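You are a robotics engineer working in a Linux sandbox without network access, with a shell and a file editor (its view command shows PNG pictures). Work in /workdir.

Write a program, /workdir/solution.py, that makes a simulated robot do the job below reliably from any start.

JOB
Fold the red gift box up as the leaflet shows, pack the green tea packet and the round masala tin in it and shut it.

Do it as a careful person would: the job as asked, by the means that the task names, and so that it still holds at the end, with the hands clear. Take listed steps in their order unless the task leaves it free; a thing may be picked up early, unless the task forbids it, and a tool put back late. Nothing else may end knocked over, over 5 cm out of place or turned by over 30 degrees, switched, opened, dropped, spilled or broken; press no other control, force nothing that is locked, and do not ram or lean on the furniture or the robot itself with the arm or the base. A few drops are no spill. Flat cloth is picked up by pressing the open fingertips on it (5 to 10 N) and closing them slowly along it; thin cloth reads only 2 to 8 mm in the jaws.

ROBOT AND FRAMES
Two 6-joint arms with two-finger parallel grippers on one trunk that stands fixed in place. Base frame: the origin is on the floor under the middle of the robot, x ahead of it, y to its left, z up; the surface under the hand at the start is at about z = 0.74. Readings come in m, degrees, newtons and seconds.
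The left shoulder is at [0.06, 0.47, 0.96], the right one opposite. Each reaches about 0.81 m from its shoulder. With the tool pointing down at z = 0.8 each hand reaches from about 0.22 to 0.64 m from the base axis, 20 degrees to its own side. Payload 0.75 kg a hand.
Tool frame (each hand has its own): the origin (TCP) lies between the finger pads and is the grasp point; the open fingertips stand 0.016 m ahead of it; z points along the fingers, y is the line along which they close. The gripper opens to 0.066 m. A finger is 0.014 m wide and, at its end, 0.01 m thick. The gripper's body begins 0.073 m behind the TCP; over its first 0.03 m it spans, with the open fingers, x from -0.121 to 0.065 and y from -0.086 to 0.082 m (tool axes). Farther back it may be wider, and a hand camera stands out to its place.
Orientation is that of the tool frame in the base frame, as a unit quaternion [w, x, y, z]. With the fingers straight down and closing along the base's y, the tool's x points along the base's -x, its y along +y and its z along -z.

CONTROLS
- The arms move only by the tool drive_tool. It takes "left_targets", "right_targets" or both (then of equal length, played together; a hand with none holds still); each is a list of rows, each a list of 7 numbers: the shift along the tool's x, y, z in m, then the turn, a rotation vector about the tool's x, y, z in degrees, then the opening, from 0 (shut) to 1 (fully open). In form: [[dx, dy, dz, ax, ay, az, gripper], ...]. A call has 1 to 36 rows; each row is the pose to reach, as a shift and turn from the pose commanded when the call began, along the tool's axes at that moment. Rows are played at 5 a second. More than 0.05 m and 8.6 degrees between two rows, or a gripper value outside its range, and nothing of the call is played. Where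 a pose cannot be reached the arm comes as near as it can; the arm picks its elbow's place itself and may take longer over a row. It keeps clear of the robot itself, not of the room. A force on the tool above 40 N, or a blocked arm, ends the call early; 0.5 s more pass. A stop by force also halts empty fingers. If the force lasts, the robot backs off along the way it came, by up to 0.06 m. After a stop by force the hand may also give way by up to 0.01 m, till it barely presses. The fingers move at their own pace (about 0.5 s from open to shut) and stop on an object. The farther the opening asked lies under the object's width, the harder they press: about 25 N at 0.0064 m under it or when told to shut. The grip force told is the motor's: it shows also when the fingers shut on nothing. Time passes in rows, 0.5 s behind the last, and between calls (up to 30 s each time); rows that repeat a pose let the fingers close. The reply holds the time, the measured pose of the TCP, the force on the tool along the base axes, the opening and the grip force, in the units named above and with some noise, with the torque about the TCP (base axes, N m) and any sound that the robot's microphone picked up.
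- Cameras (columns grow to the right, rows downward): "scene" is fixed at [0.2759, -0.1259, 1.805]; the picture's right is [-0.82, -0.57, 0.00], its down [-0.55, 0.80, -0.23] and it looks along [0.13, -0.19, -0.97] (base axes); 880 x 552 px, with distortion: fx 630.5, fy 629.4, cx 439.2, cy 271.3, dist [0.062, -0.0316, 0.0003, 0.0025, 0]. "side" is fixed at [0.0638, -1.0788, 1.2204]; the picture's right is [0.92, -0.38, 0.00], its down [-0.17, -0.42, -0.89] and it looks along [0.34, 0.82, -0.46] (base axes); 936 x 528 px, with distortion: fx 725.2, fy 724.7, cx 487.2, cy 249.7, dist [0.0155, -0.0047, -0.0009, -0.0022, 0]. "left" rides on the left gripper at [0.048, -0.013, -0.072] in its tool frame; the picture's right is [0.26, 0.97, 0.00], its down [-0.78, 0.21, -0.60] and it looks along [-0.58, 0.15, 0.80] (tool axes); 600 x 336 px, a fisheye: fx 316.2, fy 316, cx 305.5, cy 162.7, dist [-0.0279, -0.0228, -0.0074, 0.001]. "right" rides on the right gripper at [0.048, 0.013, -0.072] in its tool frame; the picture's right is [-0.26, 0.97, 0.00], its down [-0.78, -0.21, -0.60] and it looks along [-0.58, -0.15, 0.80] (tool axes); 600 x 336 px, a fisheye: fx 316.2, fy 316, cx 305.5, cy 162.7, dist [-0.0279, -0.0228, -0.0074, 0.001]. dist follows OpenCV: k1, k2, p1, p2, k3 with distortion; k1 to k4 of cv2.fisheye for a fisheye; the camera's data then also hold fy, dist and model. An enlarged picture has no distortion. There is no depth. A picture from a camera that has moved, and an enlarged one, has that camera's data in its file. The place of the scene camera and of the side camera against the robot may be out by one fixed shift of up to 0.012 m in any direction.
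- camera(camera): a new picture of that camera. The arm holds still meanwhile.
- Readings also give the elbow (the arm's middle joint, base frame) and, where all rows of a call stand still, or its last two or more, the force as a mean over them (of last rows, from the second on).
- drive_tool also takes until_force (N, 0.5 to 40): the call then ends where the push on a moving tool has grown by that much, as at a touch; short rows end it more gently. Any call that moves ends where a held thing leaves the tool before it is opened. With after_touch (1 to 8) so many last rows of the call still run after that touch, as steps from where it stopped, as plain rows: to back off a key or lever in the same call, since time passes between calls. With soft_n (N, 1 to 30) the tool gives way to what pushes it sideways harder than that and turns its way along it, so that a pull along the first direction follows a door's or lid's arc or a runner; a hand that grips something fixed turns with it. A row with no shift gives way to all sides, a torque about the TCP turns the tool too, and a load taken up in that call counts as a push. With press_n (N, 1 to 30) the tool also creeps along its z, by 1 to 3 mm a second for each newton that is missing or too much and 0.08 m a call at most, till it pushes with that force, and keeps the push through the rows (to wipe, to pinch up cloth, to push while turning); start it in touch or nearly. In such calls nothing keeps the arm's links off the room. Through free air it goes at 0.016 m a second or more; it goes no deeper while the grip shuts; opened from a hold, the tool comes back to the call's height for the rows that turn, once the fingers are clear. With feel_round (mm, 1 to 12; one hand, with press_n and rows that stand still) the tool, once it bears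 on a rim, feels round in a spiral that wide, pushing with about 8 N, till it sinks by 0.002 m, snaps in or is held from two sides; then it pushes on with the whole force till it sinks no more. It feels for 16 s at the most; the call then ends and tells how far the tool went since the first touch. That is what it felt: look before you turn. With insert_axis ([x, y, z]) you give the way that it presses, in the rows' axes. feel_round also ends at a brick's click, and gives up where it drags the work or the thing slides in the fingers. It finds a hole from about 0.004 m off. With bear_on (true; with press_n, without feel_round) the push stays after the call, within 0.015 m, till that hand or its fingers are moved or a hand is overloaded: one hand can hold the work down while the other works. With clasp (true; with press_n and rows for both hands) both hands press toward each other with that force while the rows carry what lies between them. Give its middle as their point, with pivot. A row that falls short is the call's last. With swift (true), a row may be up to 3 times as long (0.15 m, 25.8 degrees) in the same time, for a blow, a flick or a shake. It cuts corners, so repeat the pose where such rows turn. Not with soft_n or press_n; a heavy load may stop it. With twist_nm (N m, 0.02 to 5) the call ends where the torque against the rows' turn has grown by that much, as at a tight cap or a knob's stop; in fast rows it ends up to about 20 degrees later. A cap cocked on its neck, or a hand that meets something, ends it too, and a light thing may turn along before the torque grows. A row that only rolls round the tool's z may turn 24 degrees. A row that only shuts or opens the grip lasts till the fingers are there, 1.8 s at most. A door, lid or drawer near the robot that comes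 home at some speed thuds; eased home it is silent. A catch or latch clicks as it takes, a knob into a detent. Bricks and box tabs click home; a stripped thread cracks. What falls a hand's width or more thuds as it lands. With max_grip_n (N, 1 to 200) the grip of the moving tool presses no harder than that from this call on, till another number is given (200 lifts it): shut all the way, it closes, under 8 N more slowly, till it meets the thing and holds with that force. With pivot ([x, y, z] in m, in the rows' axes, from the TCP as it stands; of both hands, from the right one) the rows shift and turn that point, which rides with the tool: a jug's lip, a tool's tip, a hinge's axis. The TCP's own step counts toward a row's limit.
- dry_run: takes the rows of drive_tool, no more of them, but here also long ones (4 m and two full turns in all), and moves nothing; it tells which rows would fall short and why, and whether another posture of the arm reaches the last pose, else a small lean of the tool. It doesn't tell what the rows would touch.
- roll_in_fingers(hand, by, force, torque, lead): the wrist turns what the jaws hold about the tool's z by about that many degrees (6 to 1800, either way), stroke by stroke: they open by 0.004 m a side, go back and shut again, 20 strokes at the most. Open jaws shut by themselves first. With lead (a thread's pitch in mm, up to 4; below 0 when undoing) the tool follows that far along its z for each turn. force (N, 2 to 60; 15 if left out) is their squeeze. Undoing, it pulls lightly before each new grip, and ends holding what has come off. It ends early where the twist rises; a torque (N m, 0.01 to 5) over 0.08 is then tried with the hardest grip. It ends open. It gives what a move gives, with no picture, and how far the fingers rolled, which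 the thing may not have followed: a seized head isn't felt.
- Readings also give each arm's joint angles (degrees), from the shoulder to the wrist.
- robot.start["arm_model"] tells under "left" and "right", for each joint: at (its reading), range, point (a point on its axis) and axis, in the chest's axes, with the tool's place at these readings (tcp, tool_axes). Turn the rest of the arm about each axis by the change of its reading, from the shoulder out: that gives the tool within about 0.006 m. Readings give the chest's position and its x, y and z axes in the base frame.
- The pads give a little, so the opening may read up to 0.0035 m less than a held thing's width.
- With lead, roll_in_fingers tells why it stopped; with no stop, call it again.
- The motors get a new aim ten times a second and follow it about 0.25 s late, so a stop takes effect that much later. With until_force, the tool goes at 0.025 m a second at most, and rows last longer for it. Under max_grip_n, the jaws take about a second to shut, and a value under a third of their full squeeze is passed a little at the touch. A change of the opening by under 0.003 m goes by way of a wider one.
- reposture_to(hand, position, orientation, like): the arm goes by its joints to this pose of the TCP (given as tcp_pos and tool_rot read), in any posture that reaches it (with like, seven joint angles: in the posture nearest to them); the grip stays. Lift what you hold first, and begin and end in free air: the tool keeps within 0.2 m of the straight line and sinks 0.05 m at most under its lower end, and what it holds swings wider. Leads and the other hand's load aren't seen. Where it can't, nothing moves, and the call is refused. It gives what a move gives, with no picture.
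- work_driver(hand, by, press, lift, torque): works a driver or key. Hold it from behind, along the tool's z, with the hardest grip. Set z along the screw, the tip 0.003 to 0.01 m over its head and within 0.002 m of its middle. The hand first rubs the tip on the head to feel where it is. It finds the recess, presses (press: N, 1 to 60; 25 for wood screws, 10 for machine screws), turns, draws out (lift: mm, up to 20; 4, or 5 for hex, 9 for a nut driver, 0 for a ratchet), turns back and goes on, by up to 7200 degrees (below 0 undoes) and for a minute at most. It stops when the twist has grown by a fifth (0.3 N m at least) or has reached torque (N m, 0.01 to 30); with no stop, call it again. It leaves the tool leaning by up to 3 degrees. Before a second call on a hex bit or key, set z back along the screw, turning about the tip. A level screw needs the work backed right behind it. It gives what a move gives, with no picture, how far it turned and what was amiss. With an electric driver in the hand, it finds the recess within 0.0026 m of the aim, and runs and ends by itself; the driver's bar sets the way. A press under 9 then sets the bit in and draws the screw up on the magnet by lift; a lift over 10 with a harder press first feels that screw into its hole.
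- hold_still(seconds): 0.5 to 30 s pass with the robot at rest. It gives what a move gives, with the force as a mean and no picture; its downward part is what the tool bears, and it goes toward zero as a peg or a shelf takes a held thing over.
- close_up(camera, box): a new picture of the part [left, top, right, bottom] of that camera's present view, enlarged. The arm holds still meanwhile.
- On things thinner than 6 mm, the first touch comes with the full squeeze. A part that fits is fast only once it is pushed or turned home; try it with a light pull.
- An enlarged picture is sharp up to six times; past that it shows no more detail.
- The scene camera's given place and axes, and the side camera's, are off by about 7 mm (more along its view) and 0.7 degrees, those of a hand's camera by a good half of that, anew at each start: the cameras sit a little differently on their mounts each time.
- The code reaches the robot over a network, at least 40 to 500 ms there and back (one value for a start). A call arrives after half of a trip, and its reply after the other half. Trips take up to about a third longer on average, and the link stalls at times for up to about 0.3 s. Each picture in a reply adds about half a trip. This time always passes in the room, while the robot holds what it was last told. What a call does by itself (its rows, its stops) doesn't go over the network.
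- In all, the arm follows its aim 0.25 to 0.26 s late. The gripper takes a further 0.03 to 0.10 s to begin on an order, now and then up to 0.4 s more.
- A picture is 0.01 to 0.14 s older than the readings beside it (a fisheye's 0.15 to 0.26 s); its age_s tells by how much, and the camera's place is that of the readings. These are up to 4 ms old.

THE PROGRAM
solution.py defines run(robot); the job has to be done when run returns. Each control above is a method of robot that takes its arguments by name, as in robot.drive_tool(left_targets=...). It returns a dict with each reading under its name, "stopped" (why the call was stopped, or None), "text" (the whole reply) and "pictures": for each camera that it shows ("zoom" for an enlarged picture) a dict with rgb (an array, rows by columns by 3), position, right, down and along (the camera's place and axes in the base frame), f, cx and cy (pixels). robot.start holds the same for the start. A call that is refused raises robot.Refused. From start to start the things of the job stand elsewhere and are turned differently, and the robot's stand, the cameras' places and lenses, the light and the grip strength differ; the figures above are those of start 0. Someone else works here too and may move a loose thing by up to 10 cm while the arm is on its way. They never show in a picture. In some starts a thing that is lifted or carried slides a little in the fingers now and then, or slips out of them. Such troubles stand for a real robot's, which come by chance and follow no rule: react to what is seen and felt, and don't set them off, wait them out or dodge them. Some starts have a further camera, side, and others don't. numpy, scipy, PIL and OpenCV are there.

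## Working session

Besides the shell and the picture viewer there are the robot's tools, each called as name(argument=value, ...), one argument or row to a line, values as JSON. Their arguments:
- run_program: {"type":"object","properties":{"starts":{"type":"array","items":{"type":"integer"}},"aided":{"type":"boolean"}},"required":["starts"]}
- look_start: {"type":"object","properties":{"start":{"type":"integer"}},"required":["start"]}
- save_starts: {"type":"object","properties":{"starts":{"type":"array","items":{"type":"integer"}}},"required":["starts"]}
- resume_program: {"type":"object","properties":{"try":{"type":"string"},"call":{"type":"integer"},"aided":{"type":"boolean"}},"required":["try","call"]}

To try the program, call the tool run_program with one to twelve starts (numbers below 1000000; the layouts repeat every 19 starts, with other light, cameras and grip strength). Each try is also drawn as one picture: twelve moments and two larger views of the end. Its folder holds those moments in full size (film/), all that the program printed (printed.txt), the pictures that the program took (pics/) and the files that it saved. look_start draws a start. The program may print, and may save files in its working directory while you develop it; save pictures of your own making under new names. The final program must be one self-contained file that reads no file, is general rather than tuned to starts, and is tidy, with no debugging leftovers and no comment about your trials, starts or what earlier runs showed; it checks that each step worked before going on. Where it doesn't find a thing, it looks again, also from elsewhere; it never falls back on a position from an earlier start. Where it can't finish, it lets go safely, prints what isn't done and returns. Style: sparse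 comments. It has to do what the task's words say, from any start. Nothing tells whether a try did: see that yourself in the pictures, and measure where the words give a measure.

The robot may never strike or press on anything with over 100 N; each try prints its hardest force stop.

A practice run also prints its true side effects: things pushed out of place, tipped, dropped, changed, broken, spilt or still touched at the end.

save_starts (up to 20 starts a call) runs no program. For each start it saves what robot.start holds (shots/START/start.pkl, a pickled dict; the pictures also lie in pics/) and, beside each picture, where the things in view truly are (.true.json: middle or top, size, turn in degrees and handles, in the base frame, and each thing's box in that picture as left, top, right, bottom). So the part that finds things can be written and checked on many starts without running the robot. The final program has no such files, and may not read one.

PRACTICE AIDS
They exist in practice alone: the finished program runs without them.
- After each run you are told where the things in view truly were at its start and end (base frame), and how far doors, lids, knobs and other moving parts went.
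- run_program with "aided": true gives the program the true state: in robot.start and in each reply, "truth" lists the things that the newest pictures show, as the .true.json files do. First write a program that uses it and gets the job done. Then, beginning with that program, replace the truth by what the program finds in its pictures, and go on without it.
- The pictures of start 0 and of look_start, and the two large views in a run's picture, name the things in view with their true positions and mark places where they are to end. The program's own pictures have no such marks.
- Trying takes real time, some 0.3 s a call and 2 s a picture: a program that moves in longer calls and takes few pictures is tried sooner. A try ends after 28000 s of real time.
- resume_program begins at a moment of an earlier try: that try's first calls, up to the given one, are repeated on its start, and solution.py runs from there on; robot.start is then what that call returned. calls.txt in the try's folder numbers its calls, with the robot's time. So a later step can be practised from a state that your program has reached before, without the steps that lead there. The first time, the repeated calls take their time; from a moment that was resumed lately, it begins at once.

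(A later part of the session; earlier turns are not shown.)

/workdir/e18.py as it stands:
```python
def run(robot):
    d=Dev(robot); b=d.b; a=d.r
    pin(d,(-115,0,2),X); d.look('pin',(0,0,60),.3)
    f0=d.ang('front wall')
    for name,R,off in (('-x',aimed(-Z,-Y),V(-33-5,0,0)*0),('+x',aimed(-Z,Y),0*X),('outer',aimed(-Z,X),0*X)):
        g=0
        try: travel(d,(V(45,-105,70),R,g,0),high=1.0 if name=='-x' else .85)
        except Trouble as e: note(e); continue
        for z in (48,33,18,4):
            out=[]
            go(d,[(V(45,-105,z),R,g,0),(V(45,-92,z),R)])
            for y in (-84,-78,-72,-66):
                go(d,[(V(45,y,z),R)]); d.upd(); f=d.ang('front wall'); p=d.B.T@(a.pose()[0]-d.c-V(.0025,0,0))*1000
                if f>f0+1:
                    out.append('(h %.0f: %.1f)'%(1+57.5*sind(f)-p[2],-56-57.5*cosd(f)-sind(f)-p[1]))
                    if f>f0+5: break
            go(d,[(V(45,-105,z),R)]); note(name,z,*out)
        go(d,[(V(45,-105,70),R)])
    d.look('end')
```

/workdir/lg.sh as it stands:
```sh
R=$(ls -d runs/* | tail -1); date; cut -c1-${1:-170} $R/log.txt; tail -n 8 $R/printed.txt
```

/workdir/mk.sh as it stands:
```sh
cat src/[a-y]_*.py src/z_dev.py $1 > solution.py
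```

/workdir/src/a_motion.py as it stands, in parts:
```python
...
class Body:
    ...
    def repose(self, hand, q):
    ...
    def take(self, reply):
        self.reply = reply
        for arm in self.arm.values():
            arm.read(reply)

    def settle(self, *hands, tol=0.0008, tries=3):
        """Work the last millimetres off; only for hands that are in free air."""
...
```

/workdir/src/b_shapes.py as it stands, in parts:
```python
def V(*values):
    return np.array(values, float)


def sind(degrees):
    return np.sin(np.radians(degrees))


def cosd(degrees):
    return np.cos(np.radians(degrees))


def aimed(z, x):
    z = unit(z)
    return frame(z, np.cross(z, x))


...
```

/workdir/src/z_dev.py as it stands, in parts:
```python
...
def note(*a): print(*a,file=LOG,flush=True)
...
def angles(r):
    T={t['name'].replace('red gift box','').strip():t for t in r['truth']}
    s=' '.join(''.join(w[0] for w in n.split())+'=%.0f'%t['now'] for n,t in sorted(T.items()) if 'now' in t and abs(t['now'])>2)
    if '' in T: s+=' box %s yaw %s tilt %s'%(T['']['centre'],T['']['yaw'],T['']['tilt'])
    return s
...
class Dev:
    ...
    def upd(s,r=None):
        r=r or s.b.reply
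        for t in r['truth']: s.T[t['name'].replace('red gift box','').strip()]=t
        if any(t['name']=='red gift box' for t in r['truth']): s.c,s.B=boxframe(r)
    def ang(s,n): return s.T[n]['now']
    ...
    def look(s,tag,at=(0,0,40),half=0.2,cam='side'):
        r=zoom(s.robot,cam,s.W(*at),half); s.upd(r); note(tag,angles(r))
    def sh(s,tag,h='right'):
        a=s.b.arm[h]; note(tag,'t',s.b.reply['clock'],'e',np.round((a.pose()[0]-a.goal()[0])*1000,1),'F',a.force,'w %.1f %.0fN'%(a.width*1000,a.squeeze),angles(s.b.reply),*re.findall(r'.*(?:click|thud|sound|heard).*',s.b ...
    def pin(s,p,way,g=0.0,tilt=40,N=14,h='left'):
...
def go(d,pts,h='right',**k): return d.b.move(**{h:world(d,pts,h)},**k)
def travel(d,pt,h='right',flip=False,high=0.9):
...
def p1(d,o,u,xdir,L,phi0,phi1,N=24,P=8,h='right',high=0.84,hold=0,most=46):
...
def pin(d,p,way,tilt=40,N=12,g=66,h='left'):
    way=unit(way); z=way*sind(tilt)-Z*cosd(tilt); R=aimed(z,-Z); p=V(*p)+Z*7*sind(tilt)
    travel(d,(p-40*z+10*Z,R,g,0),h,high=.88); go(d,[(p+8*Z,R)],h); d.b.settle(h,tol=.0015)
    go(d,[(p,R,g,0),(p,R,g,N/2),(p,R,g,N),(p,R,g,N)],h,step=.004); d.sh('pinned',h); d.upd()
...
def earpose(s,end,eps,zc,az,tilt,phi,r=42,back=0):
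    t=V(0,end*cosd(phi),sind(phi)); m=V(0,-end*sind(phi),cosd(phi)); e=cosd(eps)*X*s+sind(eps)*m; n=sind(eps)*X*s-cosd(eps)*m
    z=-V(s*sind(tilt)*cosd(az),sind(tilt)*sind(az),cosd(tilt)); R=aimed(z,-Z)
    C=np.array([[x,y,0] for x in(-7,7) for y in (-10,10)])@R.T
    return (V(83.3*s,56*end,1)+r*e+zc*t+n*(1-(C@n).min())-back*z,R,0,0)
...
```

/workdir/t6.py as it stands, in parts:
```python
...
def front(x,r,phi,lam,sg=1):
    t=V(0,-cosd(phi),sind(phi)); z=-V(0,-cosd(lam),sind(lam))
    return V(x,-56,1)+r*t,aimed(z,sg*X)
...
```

```bash
cd /workdir && cat > e25.py <<'EOF'
def run(robot):
    d=Dev(robot,('right',)); b=d.b; a=d.r
    d.look('0',(0,-20,20),.3)
    F=lambda f,g=0,N=3,lam=None,r=35: front(40,r,f,g,N,lam=lam,off=max(g/2-1,0))
    for top in (143,147,151):
        g=2+22*sind(top-139)+1.5
        go(d,[F(f,0,2) for f in range(int(d.ang('front wall')),137,5)]+[F(137,g)]+[F(top,g,4,139)]*3,step=.003); d.sh(top)
        b.take(robot.hold_still(seconds=5)); d.sh('held')
        go(d,[F(137,g,1)]+[F(f,0,1) for f in range(132,84,-5)]); d.sh('back')
        go(d,[front(40,35,86,g,0) for g in (10,25,30,30,30)]); d.sh('free'); d.look('rest',(0,-20,20),.3)
        go(d,[front(40,35,86,g,0) for g in (15,0,0,0)]); d.upd()
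EOF
sh mk.sh e25.py
```

```text
(no output)
```

resume_program(
  try="023_start16",
  call=30,
  aided=true,
)

```text
start 16: the program ran to its end; ended at 108 s after 21 calls; force stops 0; side effects: tea mailer front is still touched; picture: runs/034_start16/film.png
truly, at the start (base frame, m): red gift box middle [0.384, -0.132, 0.747], turned -90.0 degrees; green tea packet middle [0.448, 0.246, 0.754], turned 20.0 degrees; red gift box inside top [0.388, -0.132, 0.748], turned -90.0 degrees; round masala tin middle [0.346, 0.259, 0.754], turned 31.0 degrees; red gift box front wall middle [0.299, -0.132, 0.747], turned to 0.0 degrees (shut 90.0, open 0.0); red gift box right front ear middle [0.301, -0.24, 0.747], turned to -0.0 degrees (shut 90.0, open 0.0); red gift box left front ear middle [0.301, -0.024, 0.747], turned to -0.0 degrees (shut 90.0, open 0.0); red gift box left inner wall middle [0.384, 0.045, 0.747], turned to -0.0 degrees (shut 90.0, open 0.0); red gift box right outer wall middle [0.384, -0.247, 0.747], turned to 0.0 degrees (shut 90.0, open 0.0); red gift box left outer wall middle [0.384, -0.017, 0.747], turned to 0.0 degrees (shut 90.0, open 0.0); grey work board middle [0.457, -0.132, 0.743], turned -90.0 degrees; red gift box back wall middle [0.469, -0.132, 0.747], turned to -0.0 degrees (shut 90.0, open 0.0); red gift box left wall top middle [0.384, 0.014, 0.747], turned to -0.0 degrees (shut 90.0, open 0.0); red gift box right wall top middle [0.384, -0.278, 0.747], turned to -0.0 degrees (shut 90.0, open 0.0); red gift box right back ear middle [0.467, -0.24, 0.747], turned to 0.0 degrees (shut 90.0, open 0.0); red gift box left back ear middle [0.467, -0.024, 0.747], turned to 0.0 degrees (shut 90.0, open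 0.0)
truly, at the end (base frame, m): red gift box middle [0.341, -0.151, 0.747], turned -105.0 degrees; green tea packet middle [0.448, 0.246, 0.754], turned 19.0 degrees; red gift box inside top [0.345, -0.152, 0.748], turned -105.0 degrees; round masala tin middle [0.346, 0.259, 0.754], turned 31.0 degrees; red gift box front wall middle [0.285, -0.136, 0.776], turned to 86.2 degrees (shut 90.0, open 0.0); red gift box right front ear middle [0.254, -0.239, 0.774], turned to -5.8 degrees (shut 90.0, open 0.0); red gift box right outer wall middle [0.311, -0.262, 0.747], turned to 0.3 degrees (shut 90.0, open 0.0); red gift box right wall top middle [0.302, -0.292, 0.748], turned to 0.0 degrees (shut 90.0, open 0.0); red gift box left front ear middle [0.312, -0.031, 0.774], turned to -5.8 degrees (shut 90.0, open 0.0); red gift box right inner wall middle [0.294, -0.322, 0.748], turned to 0.0 degrees (shut 90.0, open 0.0); red gift box back wall middle [0.423, -0.174, 0.747], turned to -0.0 degrees (shut 90.0, open 0.0); red gift box right back ear middle [0.393, -0.277, 0.747], turned to 0.3 degrees (shut 90.0, open 0.0); red gift box left outer wall middle [0.372, -0.04, 0.747], turned to 0.1 degrees (shut 90.0, open 0.0); grey work board middle [0.457, -0.132, 0.743], turned -90.0 degrees; red gift box left wall top middle [0.38, -0.01, 0.747], turned to 0.0 degrees (shut 90.0, open 0.0); red gift box left back ear middle [0.45, -0.069, 0.747], turned to 0.4 degrees (shut 90.0, open 0.0)
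truly, parts that move: red gift box front wall turns from 90 (shut) to 0 (open) degrees: 0 at the start, 0 to 149.5 on the way, 86.2 at the end; red gift box right front ear turns from 90 (shut) to 0 (open) degrees: -0 at the start, -19.2 to -0 on the way, -5.8 at the end; red gift box left front ear turns from 90 (shut) to 0 (open) degrees: -0 at the start, -19.2 to -0 on the way, -5.8 at the end; red gift box left inner wall turns from 90 (shut) to 0 (open) degrees: -0 at the start, -0 to -0 on the way, -0 at the end; red gift box right outer wall turns from 90 (shut) to 0 (open) degrees: 0 at the start, 0 to 0.4 on the way, 0.3 at the end; red gift box left outer wall turns from 90 (shut) to 0 (open) degrees: 0 at the start, 0 to 0.4 on the way, 0.1 at the end; red gift box back wall turns from 90 (shut) to 0 (open) degrees: -0 at the start, -0.1 to 0.9 on the way, -0 at the end; red gift box left wall top turns from 90 (shut) to 0 (open) degrees: -0 at the start, -0 to -0 on the way, 0 at the end
```

```bash
cd /workdir && sh lg.sh 220
```

```text
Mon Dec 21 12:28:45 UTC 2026
0 fw=138 box [0.338, -0.153, 0.747] yaw -105.0 tilt 0
143 t 58.7 e [-1.1  2.6  0.6] F [-5.5 -2.2  8.1] w 4.4 3N fw=143 lfe=-4 rfe=-4 box [0.339, -0.154, 0.747] yaw -105.0 tilt 0
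held t 64.4 e [-0.6  2.4 -0.1] F [-5.  -1.3  6. ] w 4.4 2N fw=144 lfe=-7 rfe=-7 box [0.339, -0.154, 0.747] yaw -105.0 tilt 0
back t 67.3 e [-0.3  0.6  0.1] F [ 3.9  4.1 -3.3] w 1.3 33N fw=87 box [0.338, -0.153, 0.748] yaw -105.0 tilt 1
free t 69.2 e [1.3 1.  0.8] F [ 4.3  5.1 -2.3] w 30.3 0N fw=86 box [0.338, -0.154, 0.747] yaw -105.0 tilt 0
rest fw=86 box [0.338, -0.154, 0.747] yaw -105.0 tilt 0
147 t 77.2 e [-1.7  0.5  0.6] F [-7.7 -4.4  9. ] w 7.9 3N fw=145 lfe=-6 rfe=-6 box [0.34, -0.157, 0.747] yaw -105.0 tilt 0
held t 82.9 e [-1.   0.8 -0.1] F [-5.8 -2.5  7.7] w 7.8 2N fw=146 lfe=-11 rfe=-11 box [0.34, -0.157, 0.747] yaw -105.0 tilt 0
back t 85.8 e [-1.1  0.1 -0.4] F [ 4.   4.4 -3.3] w 1.3 33N fw=87 box [0.338, -0.154, 0.748] yaw -105.0 tilt 1
free t 87.5 e [0.4 0.2 0.8] F [ 4.3  3.5 -1.4] w 29.9 0N fw=86 box [0.339, -0.155, 0.747] yaw -105.0 tilt 0
rest fw=86 box [0.339, -0.155, 0.747] yaw -105.0 tilt 0
151 t 95.9 e [-1.8  1.3  2.7] F [-8.8 -4.2 11.2] w 8.5 4N fw=147 lfe=-9 rfe=-9 box [0.34, -0.155, 0.747] yaw -105.0 tilt 0
held t 101.6 e [-0.7  1.6  1.5] F [-6.6 -3.4  8.9] w 8.1 4N fw=150 lfe=-19 rfe=-19 box [0.341, -0.155, 0.747] yaw -105.0 tilt 0
back t 104.6 e [-0.7  1.4 -0.5] F [ 3.9  4.1 -3.4] w 1.1 33N fw=87 lfe=-6 rfe=-6 box [0.339, -0.152, 0.748] yaw -105.0 tilt 0
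free t 106.5 e [0.5 0.7 0.9] F [ 3.5  4.2 -3.1] w 30.0 0N fw=87 lfe=-6 rfe=-6 box [0.34, -0.153, 0.747] yaw -105.0 tilt 0
rest fw=87 lfe=-6 rfe=-6 box [0.34, -0.153, 0.747] yaw -105.0 tilt 0
```

```bash
cd /workdir
cat > e26.py <<'EOF'
def run(robot):
    d=Dev(robot,('right',)); b=d.b; a=d.r; n='right back ear'
    go(d,[front(40,35,86,g,0) for g in (10,25,40,40)]+[front(40,80,86,40,0)]); d.look('0',(0,0,60),.3,cam='scene')
    for phi1 in (30,70,70):
        p1(d,V(83.3,79,2),X,-Y,52,d.ang(n),phi1,N=24 if d.ang(n)<4 else 14,high=.88)
        if d.ang(n)>26: break
    d.look('ear',(100,80,20),.15); e0=d.ang(n)
    H=V(83.3,56,1); gam=30
    def hold(phi,eps,g,back=0,N=0):
        t=V(0,cosd(phi),sind(phi)); m=V(0,-sind(phi),cosd(phi)); e=cosd(eps)*X+sind(eps)*m
        z=-(cosd(gam)*e+sind(gam)*t)
        return (H+33*t+29*e-back*z,aimed(z,-t),g,N)
    def ent(g,back,off):
        R=hold(0,56,0)[1]; return (H+39*Y+40*V(cosd(e0),0,sind(e0))+(10-back)*R[:,2]+off*V(-sind(56),0,cosd(56)),R,g,0)
    travel(d,ent(28,40,5),flip=True,high=.9); b.settle('right',tol=.0015); go(d,[ent(28,0,5)],step=.012); d.sh('entry')
    go(d,[ent(20,0,2),ent(12,0,1),ent(0,0,1),ent(0,0,2),ent(0,0,3)]); d.sh('shut')
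    go(d,[hold(0,56,0,N=2),hold(0,56,0,N=2)],step=.004); d.sh('56')
    go(d,[hold(0,56,6),hold(0,56,6),hold(0,56,0),hold(0,56,0),hold(0,56,0)]); d.sh('56')
    for ph,ep in ((15,52),(30,45),(60,25),(80,5),(95,-5),(115,-12),(134,-20),(142,-26),(146,-28)):
        go(d,[hold(ph,ep,0,N=1 if ph<140 else 4)],turn=5); d.sh('%d %d'%(ph,ep))
    d.look('',(50,50,60),.3)
    b.take(robot.hold_still(seconds=6)); d.sh('held')
    go(d,[hold(134,-20,0),hold(115,-12,0),hold(95,-5,0),hold(86,0,0),hold(86,0,20),hold(86,0,36),hold(86,0,36,back=50)]); d.sh('free'); d.look('end',(50,50,60),.3)
    b.repose('left',d.l.aim); pin(d,(-115,0,2),X); d.look('pinned',(0,0,60),.3)
EOF
sh mk.sh e26.py; cat e18.py | tail -12
```

```text
        except Trouble as e: note(e); continue
        for z in (48,33,18,4):
            out=[]
            go(d,[(V(45,-105,z),R,g,0),(V(45,-92,z),R)])
            for y in (-84,-78,-72,-66):
                go(d,[(V(45,y,z),R)]); d.upd(); f=d.ang('front wall'); p=d.B.T@(a.pose()[0]-d.c-V(.0025,0,0))*1000
                if f>f0+1:
                    out.append('(h %.0f: %.1f)'%(1+57.5*sind(f)-p[2],-56-57.5*cosd(f)-sind(f)-p[1]))
                    if f>f0+5: break
            go(d,[(V(45,-105,z),R)]); note(name,z,*out)
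        go(d,[(V(45,-105,70),R)])
    d.look('end')
```

resume_program(
  try="034_start16",
  call=51,
  aided=true,
)

```text
start 16: the program ran to its end; ended at 204 s after 62 calls; force stops 0; side effects: tea mailer left side is still touched; picture: runs/035_start16/film.png
truly, at the start (base frame, m): red gift box middle [0.384, -0.132, 0.747], turned -90.0 degrees; green tea packet middle [0.448, 0.246, 0.754], turned 20.0 degrees; red gift box inside top [0.388, -0.132, 0.748], turned -90.0 degrees; round masala tin middle [0.346, 0.259, 0.754], turned 31.0 degrees; red gift box front wall middle [0.299, -0.132, 0.747], turned to 0.0 degrees (shut 90.0, open 0.0); red gift box right front ear middle [0.301, -0.24, 0.747], turned to -0.0 degrees (shut 90.0, open 0.0); red gift box left front ear middle [0.301, -0.024, 0.747], turned to -0.0 degrees (shut 90.0, open 0.0); red gift box left inner wall middle [0.384, 0.045, 0.747], turned to -0.0 degrees (shut 90.0, open 0.0); red gift box right outer wall middle [0.384, -0.247, 0.747], turned to 0.0 degrees (shut 90.0, open 0.0); red gift box left outer wall middle [0.384, -0.017, 0.747], turned to 0.0 degrees (shut 90.0, open 0.0); grey work board middle [0.457, -0.132, 0.743], turned -90.0 degrees; red gift box back wall middle [0.469, -0.132, 0.747], turned to -0.0 degrees (shut 90.0, open 0.0); red gift box left wall top middle [0.384, 0.014, 0.747], turned to -0.0 degrees (shut 90.0, open 0.0); red gift box right wall top middle [0.384, -0.278, 0.747], turned to -0.0 degrees (shut 90.0, open 0.0); red gift box right back ear middle [0.467, -0.24, 0.747], turned to 0.0 degrees (shut 90.0, open 0.0); red gift box left back ear middle [0.467, -0.024, 0.747], turned to 0.0 degrees (shut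 90.0, open 0.0)
truly, at the end (base frame, m): red gift box middle [0.358, -0.143, 0.747], turned -104.0 degrees; green tea packet middle [0.448, 0.246, 0.754], turned 20.0 degrees; red gift box inside top [0.362, -0.144, 0.748], turned -104.0 degrees; round masala tin middle [0.346, 0.259, 0.754], turned 31.0 degrees; red gift box left outer wall middle [0.385, -0.032, 0.747], turned to -0.0 degrees (shut 90.0, open 0.0); red gift box left wall top middle [0.393, -0.001, 0.747], turned to 0.4 degrees (shut 90.0, open 0.0); red gift box left inner wall middle [0.4, 0.029, 0.747], turned to 0.0 degrees (shut 90.0, open 0.0); red gift box left back ear middle [0.442, -0.053, 0.774], turned to -3.6 degrees (shut 90.0, open 0.0); red gift box left front ear middle [0.325, -0.024, 0.774], turned to -5.2 degrees (shut 90.0, open 0.0); red gift box right back ear middle [0.39, -0.262, 0.774], turned to -1.7 degrees (shut 90.0, open 0.0); red gift box right inner wall middle [0.316, -0.315, 0.749], turned to -0.0 degrees (shut 90.0, open 0.0); red gift box right wall top middle [0.323, -0.285, 0.748], turned to 0.9 degrees (shut 90.0, open 0.0); red gift box right lid wing middle [0.398, -0.255, 0.861], turned to 0.9 degrees (shut 90.0, open 0.0); red gift box right outer wall middle [0.33, -0.255, 0.747], turned to 0.6 degrees (shut 90.0, open 0.0); red gift box left lid wing middle [0.446, -0.063, 0.861], turned to 0.9 degrees (shut 90.0, open 0.0); grey work board middle [0.457, -0.132, 0.743], turned -90.0 degrees
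truly, parts that move: red gift box front wall turns from 90 (shut) to 0 (open) degrees: 0 at the start, 0 to 149 on the way, 86.1 at the end; red gift box right front ear turns from 90 (shut) to 0 (open) degrees: -0 at the start, -18 to -0 on the way, -5.2 at the end; red gift box left front ear turns from 90 (shut) to 0 (open) degrees: -0 at the start, -18 to -0 on the way, -5.2 at the end; red gift box left inner wall turns from 90 (shut) to 0 (open) degrees: -0 at the start, -0 to -0 on the way, 0 at the end; red gift box right outer wall turns from 90 (shut) to 0 (open) degrees: 0 at the start, 0 to 2.3 on the way, 0.6 at the end; red gift box left outer wall turns from 90 (shut) to 0 (open) degrees: 0 at the start, 0 to 0.4 on the way, -0 at the end; red gift box back wall turns from 90 (shut) to 0 (open) degrees: -0 at the start, -0.1 to 145.6 on the way, 84.5 at the end; red gift box left wall top turns from 90 (shut) to 0 (open) degrees: -0 at the start, -0 to 0.4 on the way, 0.4 at the end
```

```bash
cd /workdir && sh lg.sh 220; tail -n 1 $(ls -d runs/* | tail -1)/calls.txt
```

```text
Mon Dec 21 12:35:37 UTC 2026
0 fw=86 lfe=-5 rfe=-5 box [0.341, -0.151, 0.747] yaw -105.0 tilt 0
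settled [ 0.25 -0.08  0.28  0.09 -0.23 -0.03] t 120.2 e [-0.6  1.2 -0.2] F [ 4.7  1.5 -2.6] w 65.9 0N fw=86 rfe=-5 box [0.341, -0.151, 0.747] yaw -105.0 tilt 0
closed ['1.04', '0.98', '0.89', '0.86', '-0.24'] t 127.2 e [-1.4  0.3  0.8] F [ 2.5  1.5 17.5] w 60.3 7N fw=86 rfe=-5 box [0.34, -0.156, 0.747] yaw -105.0 tilt 0
lean 23 w 53 t 129.6 e [-1.7 -2.2  0.1] F [-9.3 -9.1 25. ] w 58.1 5N fw=86 rbe=30 rfe=-5 box [0.341, -0.154, 0.747] yaw -106.0 tilt 0
away t 132.4 e [-1.4  0.1 -1.7] F [-0.2 -0.1 -3.5] w 66.2 0N fw=86 rbe=10 rfe=-5 box [0.343, -0.151, 0.747] yaw -106.0 tilt 0
settled [ 0.07  0.21 -0.37  0.12  0.46 -0.01] t 139.4 e [0.9 0.1 0.5] F [ 4.2  2.  -3.4] w 66.2 0N fw=86 rbe=10 rfe=-5 box [0.343, -0.151, 0.747] yaw -106.0 tilt 0
closed [] t 142.8 e [-0.  -0.2  0.4] F [-3.5 -4.  17.3] w 58.8 9N fw=86 rbe=10 rfe=-5 box [0.343, -0.151, 0.747] yaw -106.0 tilt 0
lean 48 w 50 t 146.2 e [ 1.1 -0.6  0.6] F [-7.7 -7.  17.2] w 49.4 5N fw=86 rbe=69 rfe=-5 box [0.343, -0.151, 0.747] yaw -106.0 tilt 0
away t 149.0 e [-1.5  0.9  0. ] F [-6.6 -7.8  2.5] w 66.2 0N fw=86 rbe=32 rfe=-5 box [0.345, -0.148, 0.747] yaw -105.0 tilt 0
ear fw=86 rbe=32 rfe=-5 box [0.345, -0.148, 0.747] yaw -105.0 tilt 0
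entry t 160.0 e [ 0.1 -1.3  2. ] F [ 1.2 -2.9  7.1] w 28.3 0N fw=86 rbe=32 rfe=-5 box [0.345, -0.148, 0.747] yaw -105.0 tilt 0
shut t 162.0 e [ 1.8  8.2 10. ] F [-0.1  0.5  4.5] w 1.0 33N fw=86 rbe=54 rfe=-5 box [0.347, -0.149, 0.747] yaw -107.0 tilt 0
56 t 163.7 e [ 0.5 -0.7  2.1] F [-1.9 -1.7 -0.2] w 0.9 33N fw=86 rbe=56 rfe=-5 box [0.346, -0.149, 0.747] yaw -106.0 tilt 0
56 t 165.4 e [1.6 2.4 3.4] F [ 0.8 -0.9  0.8] w 0.9 33N fw=86 rbe=56 rfe=-5 box [0.345, -0.145, 0.747] yaw -105.0 tilt 0
15 52 t 167.0 e [1.3 1.8 3.9] F [5.1 0.9 2.4] w 1.0 33N bw=15 fw=86 rbe=51 rfe=-5 box [0.347, -0.145, 0.747] yaw -106.0 tilt 0
30 45 t 168.6 e [1.1 1.9 4.5] F [ 3.8 -1.   4.7] w 1.0 33N bw=30 fw=86 rbe=44 rfe=-5 box [0.347, -0.145, 0.747] yaw -106.0 tilt 0
60 25 t 170.9 e [2.5 2.7 6.1] F [-1.4 -1.9 13.9] w 0.9 33N bw=58 fw=86 rbe=25 rfe=-5 row=2 box [0.345, -0.144, 0.75] yaw -105.0 tilt 2
80 5 t 172.8 e [1.7 4.  8. ] F [-4.9 -0.3 15.7] w 0.8 33N bw=79 fw=86 rbe=4 rfe=-5 box [0.346, -0.144, 0.749] yaw -105.0 tilt 1
95 -5 t 174.4 e [0.6 4.5 8.2] F [-4.6 -0.2 14.9] w 0.7 33N bw=94 fw=86 rbe=-6 rfe=-5 box [0.346, -0.144, 0.749] yaw -105.0 tilt 2
115 -12 t 176.1 e [-0.4  5.6  7.2] F [-0.9 -1.1  6.7] w 1.1 33N bw=115 fw=86 rbe=-10 rfe=-5 box [0.344, -0.145, 0.748] yaw -102.0 tilt 0
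134 -20 t 177.8 e [-0.9  5.6  5.6] F [-0.7 -0.1  5.1] w 1.1 33N bw=135 fw=86 rbe=-18 rfe=-5 box [0.346, -0.145, 0.747] yaw -102.0 tilt 0
142 -26 t 178.9 e [-1.3  5.4  4.9] F [ 0.1 -0.2  6.4] w 1.2 33N bw=143 fw=86 lbe=-3 rbe=-24 rfe=-5 box [0.347, -0.144, 0.747] yaw -103.0 tilt 0
146 -28 t 179.8 e [-0.5  4.8  5. ] F [0.  1.3 6.6] w 1.2 33N bw=146 fw=86 lbe=-7 rbe=-26 rfe=-5 box [0.346, -0.144, 0.747] yaw -103.0 tilt 0
 bw=146 fw=86 lbe=-8 rbe=-26 rfe=-5 box [0.346, -0.145, 0.747] yaw -103.0 tilt 0
held t 186.8 e [0.1 4.  4.7] F [2.3 0.1 6. ] w 1.2 33N bw=146 fw=86 lbe=-16 rbe=-26 rfe=-5 box [0.345, -0.145, 0.747] yaw -102.0 tilt 0
free t 191.3 e [ 0.1 -0.1  0.1] F [ 2.5 -0.6 -5.5] w 35.6 0N bw=84 fw=86 rfe=-5 box [0.358, -0.143, 0.747] yaw -104.0 tilt 0
end bw=84 fw=86 rfe=-5 box [0.358, -0.143, 0.747] yaw -104.0 tilt 0
pinned t 203.2 e [ 0.2 -1.5 -2.3] F [ 1.1 -0.3 13.1] w 65.8 0N lbe=-4 lfe=-5 box [0.358, -0.143, 0.747] yaw -104.0 tilt 0
pinned lbe=-4 lfe=-5 box [0.358, -0.143, 0.747] yaw -104.0 tilt 0
113 203.4 s close_up
```

```bash
cd /workdir
cat > e27.py <<'EOF'
def run(robot):
    d=Dev(robot,('right',)); b=d.b; a=d.r
    d.look('0',(0,0,60),.3,cam='scene')
    P=lambda eps,zc,r=42,back=0: earpose(1,1,eps,zc,-15,54,85,r=r,back=back)
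    travel(d,P(-18,25,back=45),flip=True,high=.9); b.settle('right',tol=.002); go(d,[P(-18,22)],step=.02); d.sh('behind')
    for e,z,r in ((20,24,40),(55,25,38),(90,24,38),(115,19,41),(138,13,44)):
        go(d,[P(e-17,z+1,r),P(e,z,r)],step=.008); d.sh(e)
    d.look('bent',(0,0,30),.3,cam='scene')
    b.take(robot.hold_still(seconds=5)); d.sh('held')
    go(d,[P(e,z) for e,z in ((125,15),(105,19),(85,20),(60,22))]+[P(60,22,back=70)],step=.015); d.sh('free')
    def P(eps,zc=30,r=38,phi=86,back=0):
        t=V(0,-cosd(phi),sind(phi)); m=V(0,sind(phi),cosd(phi)); e=cosd(eps)*X+sind(eps)*m; n=sind(eps)*X-cosd(eps)*m
        R=aimed(-Z,Y); C=np.array([[x,y,0] for x in(-7,7) for y in (-10,10)])@R.T
        return (V(83.3,-56,1)+r*e+zc*t+n*(1-(C@n).min())+back*Z,R,0,0)
    travel(d,P(-22,24,back=50)); b.settle('right',tol=.002); go(d,[P(-22,24)],step=.02); d.sh('behind')
    for e,z,r in ((20,26,38),(55,28,38),(90,27,38),(115,22,40),(138,16,43)):
        go(d,[P(e-17,z+1,r),P(e,z,r)],step=.008); d.sh(e)
    b.take(robot.hold_still(seconds=5)); d.sh('held')
    go(d,[P(e,z) for e,z in ((125,20),(110,25),(90,30),(70,30))]+[P(65,back=50)],step=.015); d.sh('free')
    d.look('ears',(0,0,40),.3)
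    n='right inner wall'
    for phi1 in (32,50):
        p1(d,V(148.7,0,2),X,Y,56.6,d.ang(n)+d.ang('right wall top'),phi1,N=24 if d.ang(n)<4 else 14,high=.7,hold=4,most=24)
    d.look('lifted',(0,0,40),.3,cam='scene')
EOF
sh mk.sh e27.py
```

```text
(no output)
```

resume_program(
  try="035_start16",
  call=113,
  aided=true,
)

```text
start 16: the program ran to its end; ended at 291 s after 56 calls; force stops 1, the hardest at 40 N; side effects: tea mailer left side is still touched; picture: runs/036_start16/film.png
truly, at the start (base frame, m): red gift box middle [0.384, -0.132, 0.747], turned -90.0 degrees; green tea packet middle [0.448, 0.246, 0.754], turned 20.0 degrees; red gift box inside top [0.388, -0.132, 0.748], turned -90.0 degrees; round masala tin middle [0.346, 0.259, 0.754], turned 31.0 degrees; red gift box front wall middle [0.299, -0.132, 0.747], turned to 0.0 degrees (shut 90.0, open 0.0); red gift box right front ear middle [0.301, -0.24, 0.747], turned to -0.0 degrees (shut 90.0, open 0.0); red gift box left front ear middle [0.301, -0.024, 0.747], turned to -0.0 degrees (shut 90.0, open 0.0); red gift box left inner wall middle [0.384, 0.045, 0.747], turned to -0.0 degrees (shut 90.0, open 0.0); red gift box right outer wall middle [0.384, -0.247, 0.747], turned to 0.0 degrees (shut 90.0, open 0.0); red gift box left outer wall middle [0.384, -0.017, 0.747], turned to 0.0 degrees (shut 90.0, open 0.0); grey work board middle [0.457, -0.132, 0.743], turned -90.0 degrees; red gift box back wall middle [0.469, -0.132, 0.747], turned to -0.0 degrees (shut 90.0, open 0.0); red gift box left wall top middle [0.384, 0.014, 0.747], turned to -0.0 degrees (shut 90.0, open 0.0); red gift box right wall top middle [0.384, -0.278, 0.747],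 turned to -0.0 degrees (shut 90.0, open 0.0); red gift box right back ear middle [0.467, -0.24, 0.747], turned to 0.0 degrees (shut 90.0, open 0.0); red gift box left back ear middle [0.467, -0.024, 0.747], turned to 0.0 degrees (shut 90.0, open 0.0)
truly, at the end (base frame, m): red gift box middle [0.38, -0.129, 0.747], turned -100.0 degrees; green tea packet middle [0.448, 0.246, 0.754], turned 20.0 degrees; red gift box inside top [0.384, -0.13, 0.748], turned -100.0 degrees; round masala tin middle [0.346, 0.259, 0.754], turned 31.0 degrees; red gift box left outer wall middle [0.401, -0.016, 0.747], turned to -0.0 degrees (shut 90.0, open 0.0); red gift box left wall top middle [0.406, 0.015, 0.747], turned to 0.5 degrees (shut 90.0, open 0.0); red gift box left front ear middle [0.339, -0.012, 0.774], turned to -5.7 degrees (shut 90.0, open 0.0); red gift box left inner wall middle [0.412, 0.045, 0.747], turned to 0.0 degrees (shut 90.0, open 0.0); red gift box left back ear middle [0.462, -0.034, 0.773], turned to -3.8 degrees (shut 90.0, open 0.0); red gift box right wall top middle [0.354, -0.273, 0.747], turned to 0.7 degrees (shut 90.0, open 0.0); red gift box right inner wall middle [0.348, -0.303, 0.751], turned to 7.6 degrees (shut 90.0, open 0.0); red gift box right front ear middle [0.323, -0.22, 0.776], turned to 49.2 degrees (shut 90.0, open 0.0); red gift box right back ear middle [0.402, -0.222, 0.779], turned to 81.5 degrees (shut 90.0, open 0.0); red gift box right outer wall middle [0.36, -0.242, 0.747], turned to -0.0 degrees (shut 90.0, open 0.0); red gift box right lid wing middle [0.44, -0.241, 0.859], turned to 0.6 degrees (shut 90.0, open 0.0); red gift box front wall middle [0.322, -0.119, 0.775], turned to 84.3 degrees (shut 90.0, open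 0.0)
truly, parts that move: red gift box front wall turns from 90 (shut) to 0 (open) degrees: 0 at the start, 0 to 96.3 on the way, 84.3 at the end; red gift box right front ear turns from 90 (shut) to 0 (open) degrees: -0 at the start, -5.3 to 92.9 on the way, 49.2 at the end; red gift box left front ear turns from 90 (shut) to 0 (open) degrees: -0 at the start, -6.9 to -0 on the way, -5.7 at the end; red gift box left inner wall turns from 90 (shut) to 0 (open) degrees: -0 at the start, -0 to 0.1 on the way, 0 at the end; red gift box right outer wall turns from 90 (shut) to 0 (open) degrees: 0 at the start, -2.7 to 2.3 on the way, -0 at the end; red gift box left outer wall turns from 90 (shut) to 0 (open) degrees: 0 at the start, 0 to 0.9 on the way, -0 at the end; red gift box back wall turns from 90 (shut) to 0 (open) degrees: -0 at the start, -0 to 145.6 on the way, 78 at the end; red gift box left wall top turns from 90 (shut) to 0 (open) degrees: -0 at the start, -0 to 0.6 on the way, 0.5 at the end
```

```bash
cd /workdir && sh lg.sh 220; tail -n 1 $(ls -d runs/* | tail -1)/calls.txt
```

```text
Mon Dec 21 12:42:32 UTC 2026
0 lbe=-4 lfe=-5 box [0.358, -0.144, 0.747] yaw -103.0 tilt 0
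behind t 208.8 e [-1.7 -0.1  0.9] F [-3.5 -2.3  3.9] w 0.3 26N lbe=-4 lfe=-5 box [0.358, -0.144, 0.747] yaw -103.0 tilt 0
20 t 210.5 e [ 0.4 -0.4  0.5] F [ 3.  -1.4 -5.2] w 0.3 26N lbe=-4 lfe=-5 rbe=15 rfe=-5 box [0.358, -0.144, 0.747] yaw -103.0 tilt 0
55 t 212.0 e [ 2.  -1.3  0.7] F [ 4.9  0.  -5. ] w 0.3 26N lbe=-4 lfe=-5 rbe=46 rfe=-5 box [0.358, -0.144, 0.748] yaw -103.0 tilt 1
90 t 213.6 e [ 1.1 -2.2 -1. ] F [-3.3 -3.6  3.5] w 0.3 26N bw=88 lbe=-4 lfe=-5 rbe=87 rfe=-5 box [0.358, -0.144, 0.747] yaw -103.0 tilt 0
115 t 215.0 e [ 0.8 -2.6 -1.2] F [-2.7 -3.4  3.4] w 0.3 26N bw=89 lbe=-4 lfe=-5 rbe=116 rfe=-5 box [0.357, -0.144, 0.747] yaw -103.0 tilt 0
138 t 216.3 e [-0.7 -2.4 -0.8] F [-4.2 -5.5  5.1] w 0.3 26N bw=89 fw=86 lbe=-4 lfe=-5 rbe=139 rfe=-5 box [0.358, -0.144, 0.747] yaw -103.0 tilt 0
bent bw=89 fw=86 lbe=-4 lfe=-5 rbe=139 rfe=-5 box [0.358, -0.144, 0.747] yaw -103.0 tilt 0
held t 222.3 e [-0.1 -2.  -0.9] F [-3.7 -5.1  5.6] w 0.3 26N bw=89 fw=86 lbe=-4 lfe=-5 rbe=140 rfe=-5 box [0.358, -0.144, 0.747] yaw -103.0 tilt 0
free t 225.2 e [ 0.8  0.6 -1.4] F [ 3.1  0.5 -4.9] w 0.3 26N lbe=-4 lfe=-5 rbe=82 rfe=-5 box [0.358, -0.144, 0.747] yaw -103.0 tilt 0
behind t 232.9 e [-1.6 -0.3 -0.1] F [0.2 2.  2.3] w 0.3 26N fw=85 lbe=-4 lfe=-5 rbe=82 rfe=-5 box [0.358, -0.144, 0.747] yaw -104.0 tilt 0
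20 t 234.7 e [-2.8  0.6 -1.2] F [-5.  -2.9  2.5] w 0.3 26N fw=95 lbe=-4 lfe=-5 rbe=82 rfe=10 box [0.358, -0.144, 0.747] yaw -103.0 tilt 0
55 t 236.2 e [-3.7 -1.2 -3. ] F [-6.5 -4.1  1. ] w 0.3 26N fw=96 lbe=-4 lfe=-7 rbe=82 rfe=36 row=-3 box [0.362, -0.144, 0.748] yaw -102.0 tilt 1
90 t 237.6 e [-1.1 -1.1 -2.7] F [-2.8 -3.8  2.1] w 0.3 26N fw=90 lbe=-4 lfe=-6 rbe=82 rfe=82 box [0.369, -0.142, 0.747] yaw -99.0 tilt 0
115 t 238.9 e [ -3.6 -11.5  -0.5] F [-12.5 -17.6  18.9] w 0.3 26N fw=92 lbe=-4 lfe=-6 rbe=82 rfe=93 box [0.37, -0.141, 0.747] yaw -99.0 tilt 0
  HALT stopped in row 3 (right hand): the force on the tool passed its limit at 40 N (the readings are from after the stop); the commanded pose is now the measured one []
138 t 240.3 e [0. 0. 0.] F [1.4 0.3 2.8] w 0.3 0N fw=92 lbe=-4 lfe=-6 rbe=81 rfe=86 box [0.38, -0.131, 0.747] yaw -97.0 tilt 0
held t 246.0 e [-0.2 -0.2 -0.1] F [1.8 0.4 2.9] w 0.3 0N fw=92 lbe=-4 lfe=-6 rbe=81 rfe=86 box [0.38, -0.131, 0.747] yaw -97.0 tilt 0
free t 248.7 e [-0.   2.2  2.5] F [ 0.3 -0.8 -4.2] w 0.3 0N lbe=-4 lfe=-6 rbe=81 rfe=49 box [0.375, -0.131, 0.747] yaw -100.0 tilt 0
ears lbe=-4 lfe=-6 rbe=81 rfe=49 box [0.375, -0.131, 0.747] yaw -100.0 tilt 0
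settled [ 0.17  0.68 -0.19 -1.05 -0.01  1.45] t 255.5 e [-0.5  0.3 -0.1] F [-1.7  0.6 -4.2] w 65.8 0N bw=78 lbe=-4 lfe=-6 rbe=81 rfe=49 box [0.375, -0.131, 0.747] yaw -100.0 tilt 0
closed ['1.25', '0.96', '0.96', '0.10'] t 261.6 e [ 1.6 -0.2  0.7] F [ 3.1  0.3 13.9] w 61.3 7N lbe=-4 lfe=-6 rbe=81 rfe=49 box [0.375, -0.133, 0.747] yaw -100.0 tilt 0
lean 23 w 58 t 263.5 e [ 1.2 -1.7 -0.1] F [-6.  -8.7 22.1] w 59.8 6N fw=84 lbe=-4 lfe=-6 rbe=81 rfe=49 riw=18 rwt=12 box [0.377, -0.133, 0.747] yaw -101.0 tilt 0
held t 268.2 e [ 2.1 -0.6 -0.1] F [-3.8 -6.5 19.7] w 59.3 6N fw=84 lbe=-4 lfe=-6 rbe=81 rfe=49 riw=18 rwt=12 box [0.378, -0.131, 0.747] yaw -101.0 tilt 0
away t 271.0 e [2.4 1.2 0.4] F [ 0.  -1.2 -3.8] w 65.7 0N lbe=-4 lfe=-6 rbe=81 rfe=49 riw=4 box [0.378, -0.131, 0.747] yaw -100.0 tilt 0
settled [-0.08  0.51 -0.06 -0.66 -0.15  0.72] t 277.4 e [ 0.1 -0.4  0.1] F [ 4.4  2.2 -3.2] w 65.7 0N fw=84 lbe=-4 lfe=-6 rbe=81 rfe=49 riw=4 box [0.378, -0.131, 0.747] yaw -100.0 tilt 0
closed [] t 280.8 e [-0.4 -1.  -0. ] F [-5.6 -4.8 17. ] w 61.3 7N fw=84 lbe=-4 lfe=-6 rbe=81 rfe=49 riw=5 box [0.378, -0.131, 0.747] yaw -101.0 tilt 0
lean 26 w 59 t 282.7 e [-0.1 -1.2 -0.1] F [-6.6 -8.1 15.5] w 59.5 5N fw=84 lbe=-4 lfe=-6 rbe=81 rfe=49 riw=23 rwt=11 box [0.379, -0.131, 0.747] yaw -101.0 tilt 0
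held t 287.4 e [ 0.6 -0.4  0.3] F [-5.1 -6.2 13.8] w 59.4 5N fw=84 lbe=-4 lfe=-6 rbe=82 rfe=49 riw=23 rwt=11 box [0.38, -0.13, 0.747] yaw -100.0 tilt 0
away t 290.2 e [1.5 0.4 0.8] F [ 0.7 -1.6 -4. ] w 65.9 0N fw=84 lbe=-4 lfe=-6 rbe=82 rfe=49 riw=8 box [0.38, -0.129, 0.747] yaw -100.0 tilt 0
lifted fw=84 lbe=-4 lfe=-6 rbe=82 rfe=49 riw=8 box [0.38, -0.129, 0.747] yaw -100.0 tilt 0
169 290.4 s close_up
```

```bash
cd /workdir
cat > e27.py <<'EOF'
def run(robot):
    d=Dev(robot,('right',)); b=d.b; a=d.r
    def L(tag):
        r=robot.camera(camera='left'); d.upd(r); note('L',tag,angles(r))
    L('0')
    P=lambda eps,zc,r=42,back=0: earpose(1,1,eps,zc,-15,54,81,r=r,back=back)
    travel(d,P(-18,20,back=45),flip=True,high=.9); b.settle('right',tol=.002); go(d,[P(-18,16)],step=.02); L('behind'); d.sh('behind')
    for e,z,r in ((20,17,40),(55,18,40),(90,19,40),(115,18,41),(137,17,43)):
        go(d,[P(e-17,z,r),P(e,z,r)],step=.008); d.sh(e)
    b.take(robot.hold_still(seconds=5)); d.sh('held')
    for e in (120,100,80,60): go(d,[P(e,17)],step=.015); d.sh('back %d'%e)
    go(d,[P(60,17,back=70)],step=.015); d.sh('free')
    def P(eps,zc=30,r=38,phi=81,back=0):
        t=V(0,-cosd(phi),sind(phi)); m=V(0,sind(phi),cosd(phi)); e=cosd(eps)*X+sind(eps)*m; n=sind(eps)*X-cosd(eps)*m
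        R=aimed(-Z,Y); C=np.array([[x,y,0] for x in(-7,7) for y in (-10,10)])@R.T
        return (V(83.3,-56,1)+r*e+zc*t+n*(1-(C@n).min())+back*Z,R,0,0)
    travel(d,P(-22,24,back=50)); d.sh('over'); b.settle('right',tol=.002); go(d,[P(-22,23)],step=.02); d.sh('behind')
    for e,z,r in ((20,24,40),(55,26,40),(90,28,40),(115,27,41),(137,26,43)):
        go(d,[P(e-17,z,r),P(e,z,r)],step=.008); d.sh(e)
    b.take(robot.hold_still(seconds=5)); d.sh('held')
    go(d,[P(e,z) for e,z in ((125,26),(110,26),(90,26),(70,26))]+[P(65,back=50)],step=.015); d.sh('free')
    L('ears')
    n='right inner wall'
    for phi1 in (32,50):
        p1(d,V(148.7,0,2),X,Y,56.6,d.ang(n)+d.ang('right wall top'),phi1,N=24 if d.ang(n)<4 else 14,high=.7,hold=4,most=24)
    L('lifted')
EOF
sh mk.sh e27.py
```

```text
(no output)
```

resume_program(
  try="035_start16",
  call=113,
  aided=true,
)

```text
start 16: the program ran to its end; ended at 293 s after 57 calls; force stops 0; side effects: tea mailer left side is still touched; picture: runs/037_start16/film.png
truly, at the start (base frame, m): red gift box middle [0.384, -0.132, 0.747], turned -90.0 degrees; green tea packet middle [0.448, 0.246, 0.754], turned 20.0 degrees; red gift box inside top [0.388, -0.132, 0.748], turned -90.0 degrees; round masala tin middle [0.346, 0.259, 0.754], turned 31.0 degrees; red gift box front wall middle [0.299, -0.132, 0.747], turned to 0.0 degrees (shut 90.0, open 0.0); red gift box right front ear middle [0.301, -0.24, 0.747], turned to -0.0 degrees (shut 90.0, open 0.0); red gift box left front ear middle [0.301, -0.024, 0.747], turned to -0.0 degrees (shut 90.0, open 0.0); red gift box left inner wall middle [0.384, 0.045, 0.747], turned to -0.0 degrees (shut 90.0, open 0.0); red gift box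 right outer wall middle [0.384, -0.247, 0.747], turned to 0.0 degrees (shut 90.0, open 0.0); red gift box left outer wall middle [0.384, -0.017, 0.747], turned to 0.0 degrees (shut 90.0, open 0.0); grey work board middle [0.457, -0.132, 0.743], turned -90.0 degrees; red gift box back wall middle [0.469, -0.132, 0.747], turned to -0.0 degrees (shut 90.0, open 0.0); red gift box left wall top middle [0.384, 0.014, 0.747], turned to -0.0 degrees (shut 90.0, open 0.0); red gift box right wall top middle [0.384, -0.278, 0.747], turned to -0.0 degrees (shut 90.0, open 0.0); red gift box right back ear middle [0.467, -0.24, 0.747], turned to 0.0 degrees (shut 90.0, open 0.0); red gift box left back ear middle [0.467, -0.024, 0.747], turned to 0.0 degrees (shut 90.0, open 0.0)
truly, at the end (base frame, m): red gift box middle [0.367, -0.143, 0.747], turned -100.0 degrees; green tea packet middle [0.448, 0.246, 0.754], turned 20.0 degrees; red gift box inside top [0.371, -0.144, 0.748], turned -100.0 degrees; round masala tin middle [0.346, 0.259, 0.754], turned 31.0 degrees; red gift box left outer wall middle [0.387, -0.03, 0.747], turned to -0.0 degrees (shut 90.0, open 0.0); red gift box left wall top middle [0.392, 0.001, 0.747], turned to 0.6 degrees (shut 90.0, open 0.0); red gift box left inner wall middle [0.397, 0.031, 0.747], turned to 0.0 degrees (shut 90.0, open 0.0); red gift box left back ear middle [0.447, -0.048, 0.774], turned to -2.7 degrees (shut 90.0, open 0.0); red gift box left front ear middle [0.323, -0.026, 0.773], turned to -5.1 degrees (shut 90.0, open 0.0); red gift box right wall top middle [0.342, -0.287, 0.747], turned to 1.3 degrees (shut 90.0, open 0.0); red gift box right inner wall middle [0.337, -0.318, 0.75], turned to 5.2 degrees (shut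 90.0, open 0.0); red gift box right back ear middle [0.389, -0.235, 0.779], turned to 81.9 degrees (shut 90.0, open 0.0); red gift box right outer wall middle [0.347, -0.256, 0.747], turned to -0.0 degrees (shut 90.0, open 0.0); red gift box right front ear middle [0.315, -0.221, 0.779], turned to 85.5 degrees (shut 90.0, open 0.0); red gift box right lid wing middle [0.427, -0.254, 0.859], turned to 0.6 degrees (shut 90.0, open 0.0); red gift box left lid wing middle [0.461, -0.059, 0.859], turned to 0.8 degrees (shut 90.0, open 0.0)
truly, parts that move: red gift box front wall turns from 90 (shut) to 0 (open) degrees: 0 at the start, 0 to 100.3 on the way, 85.8 at the end; red gift box right front ear turns from 90 (shut) to 0 (open) degrees: -0 at the start, -5.2 to 146.3 on the way, 85.5 at the end; red gift box left front ear turns from 90 (shut) to 0 (open) degrees: -0 at the start, -11.6 to -0 on the way, -5.1 at the end; red gift box left inner wall turns from 90 (shut) to 0 (open) degrees: -0 at the start, -0 to 0.1 on the way, 0 at the end; red gift box right outer wall turns from 90 (shut) to 0 (open) degrees: 0 at the start, -5.5 to 0.6 on the way, -0 at the end; red gift box left outer wall turns from 90 (shut) to 0 (open) degrees: 0 at the start, 0 to 2 on the way, -0 at the end; red gift box back wall turns from 90 (shut) to 0 (open) degrees: -0 at the start, -0 to 84.5 on the way, 78.5 at the end; red gift box left wall top turns from 90 (shut) to 0 (open) degrees: -0 at the start, -0 to 0.6 on the way, 0.6 at the end
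```

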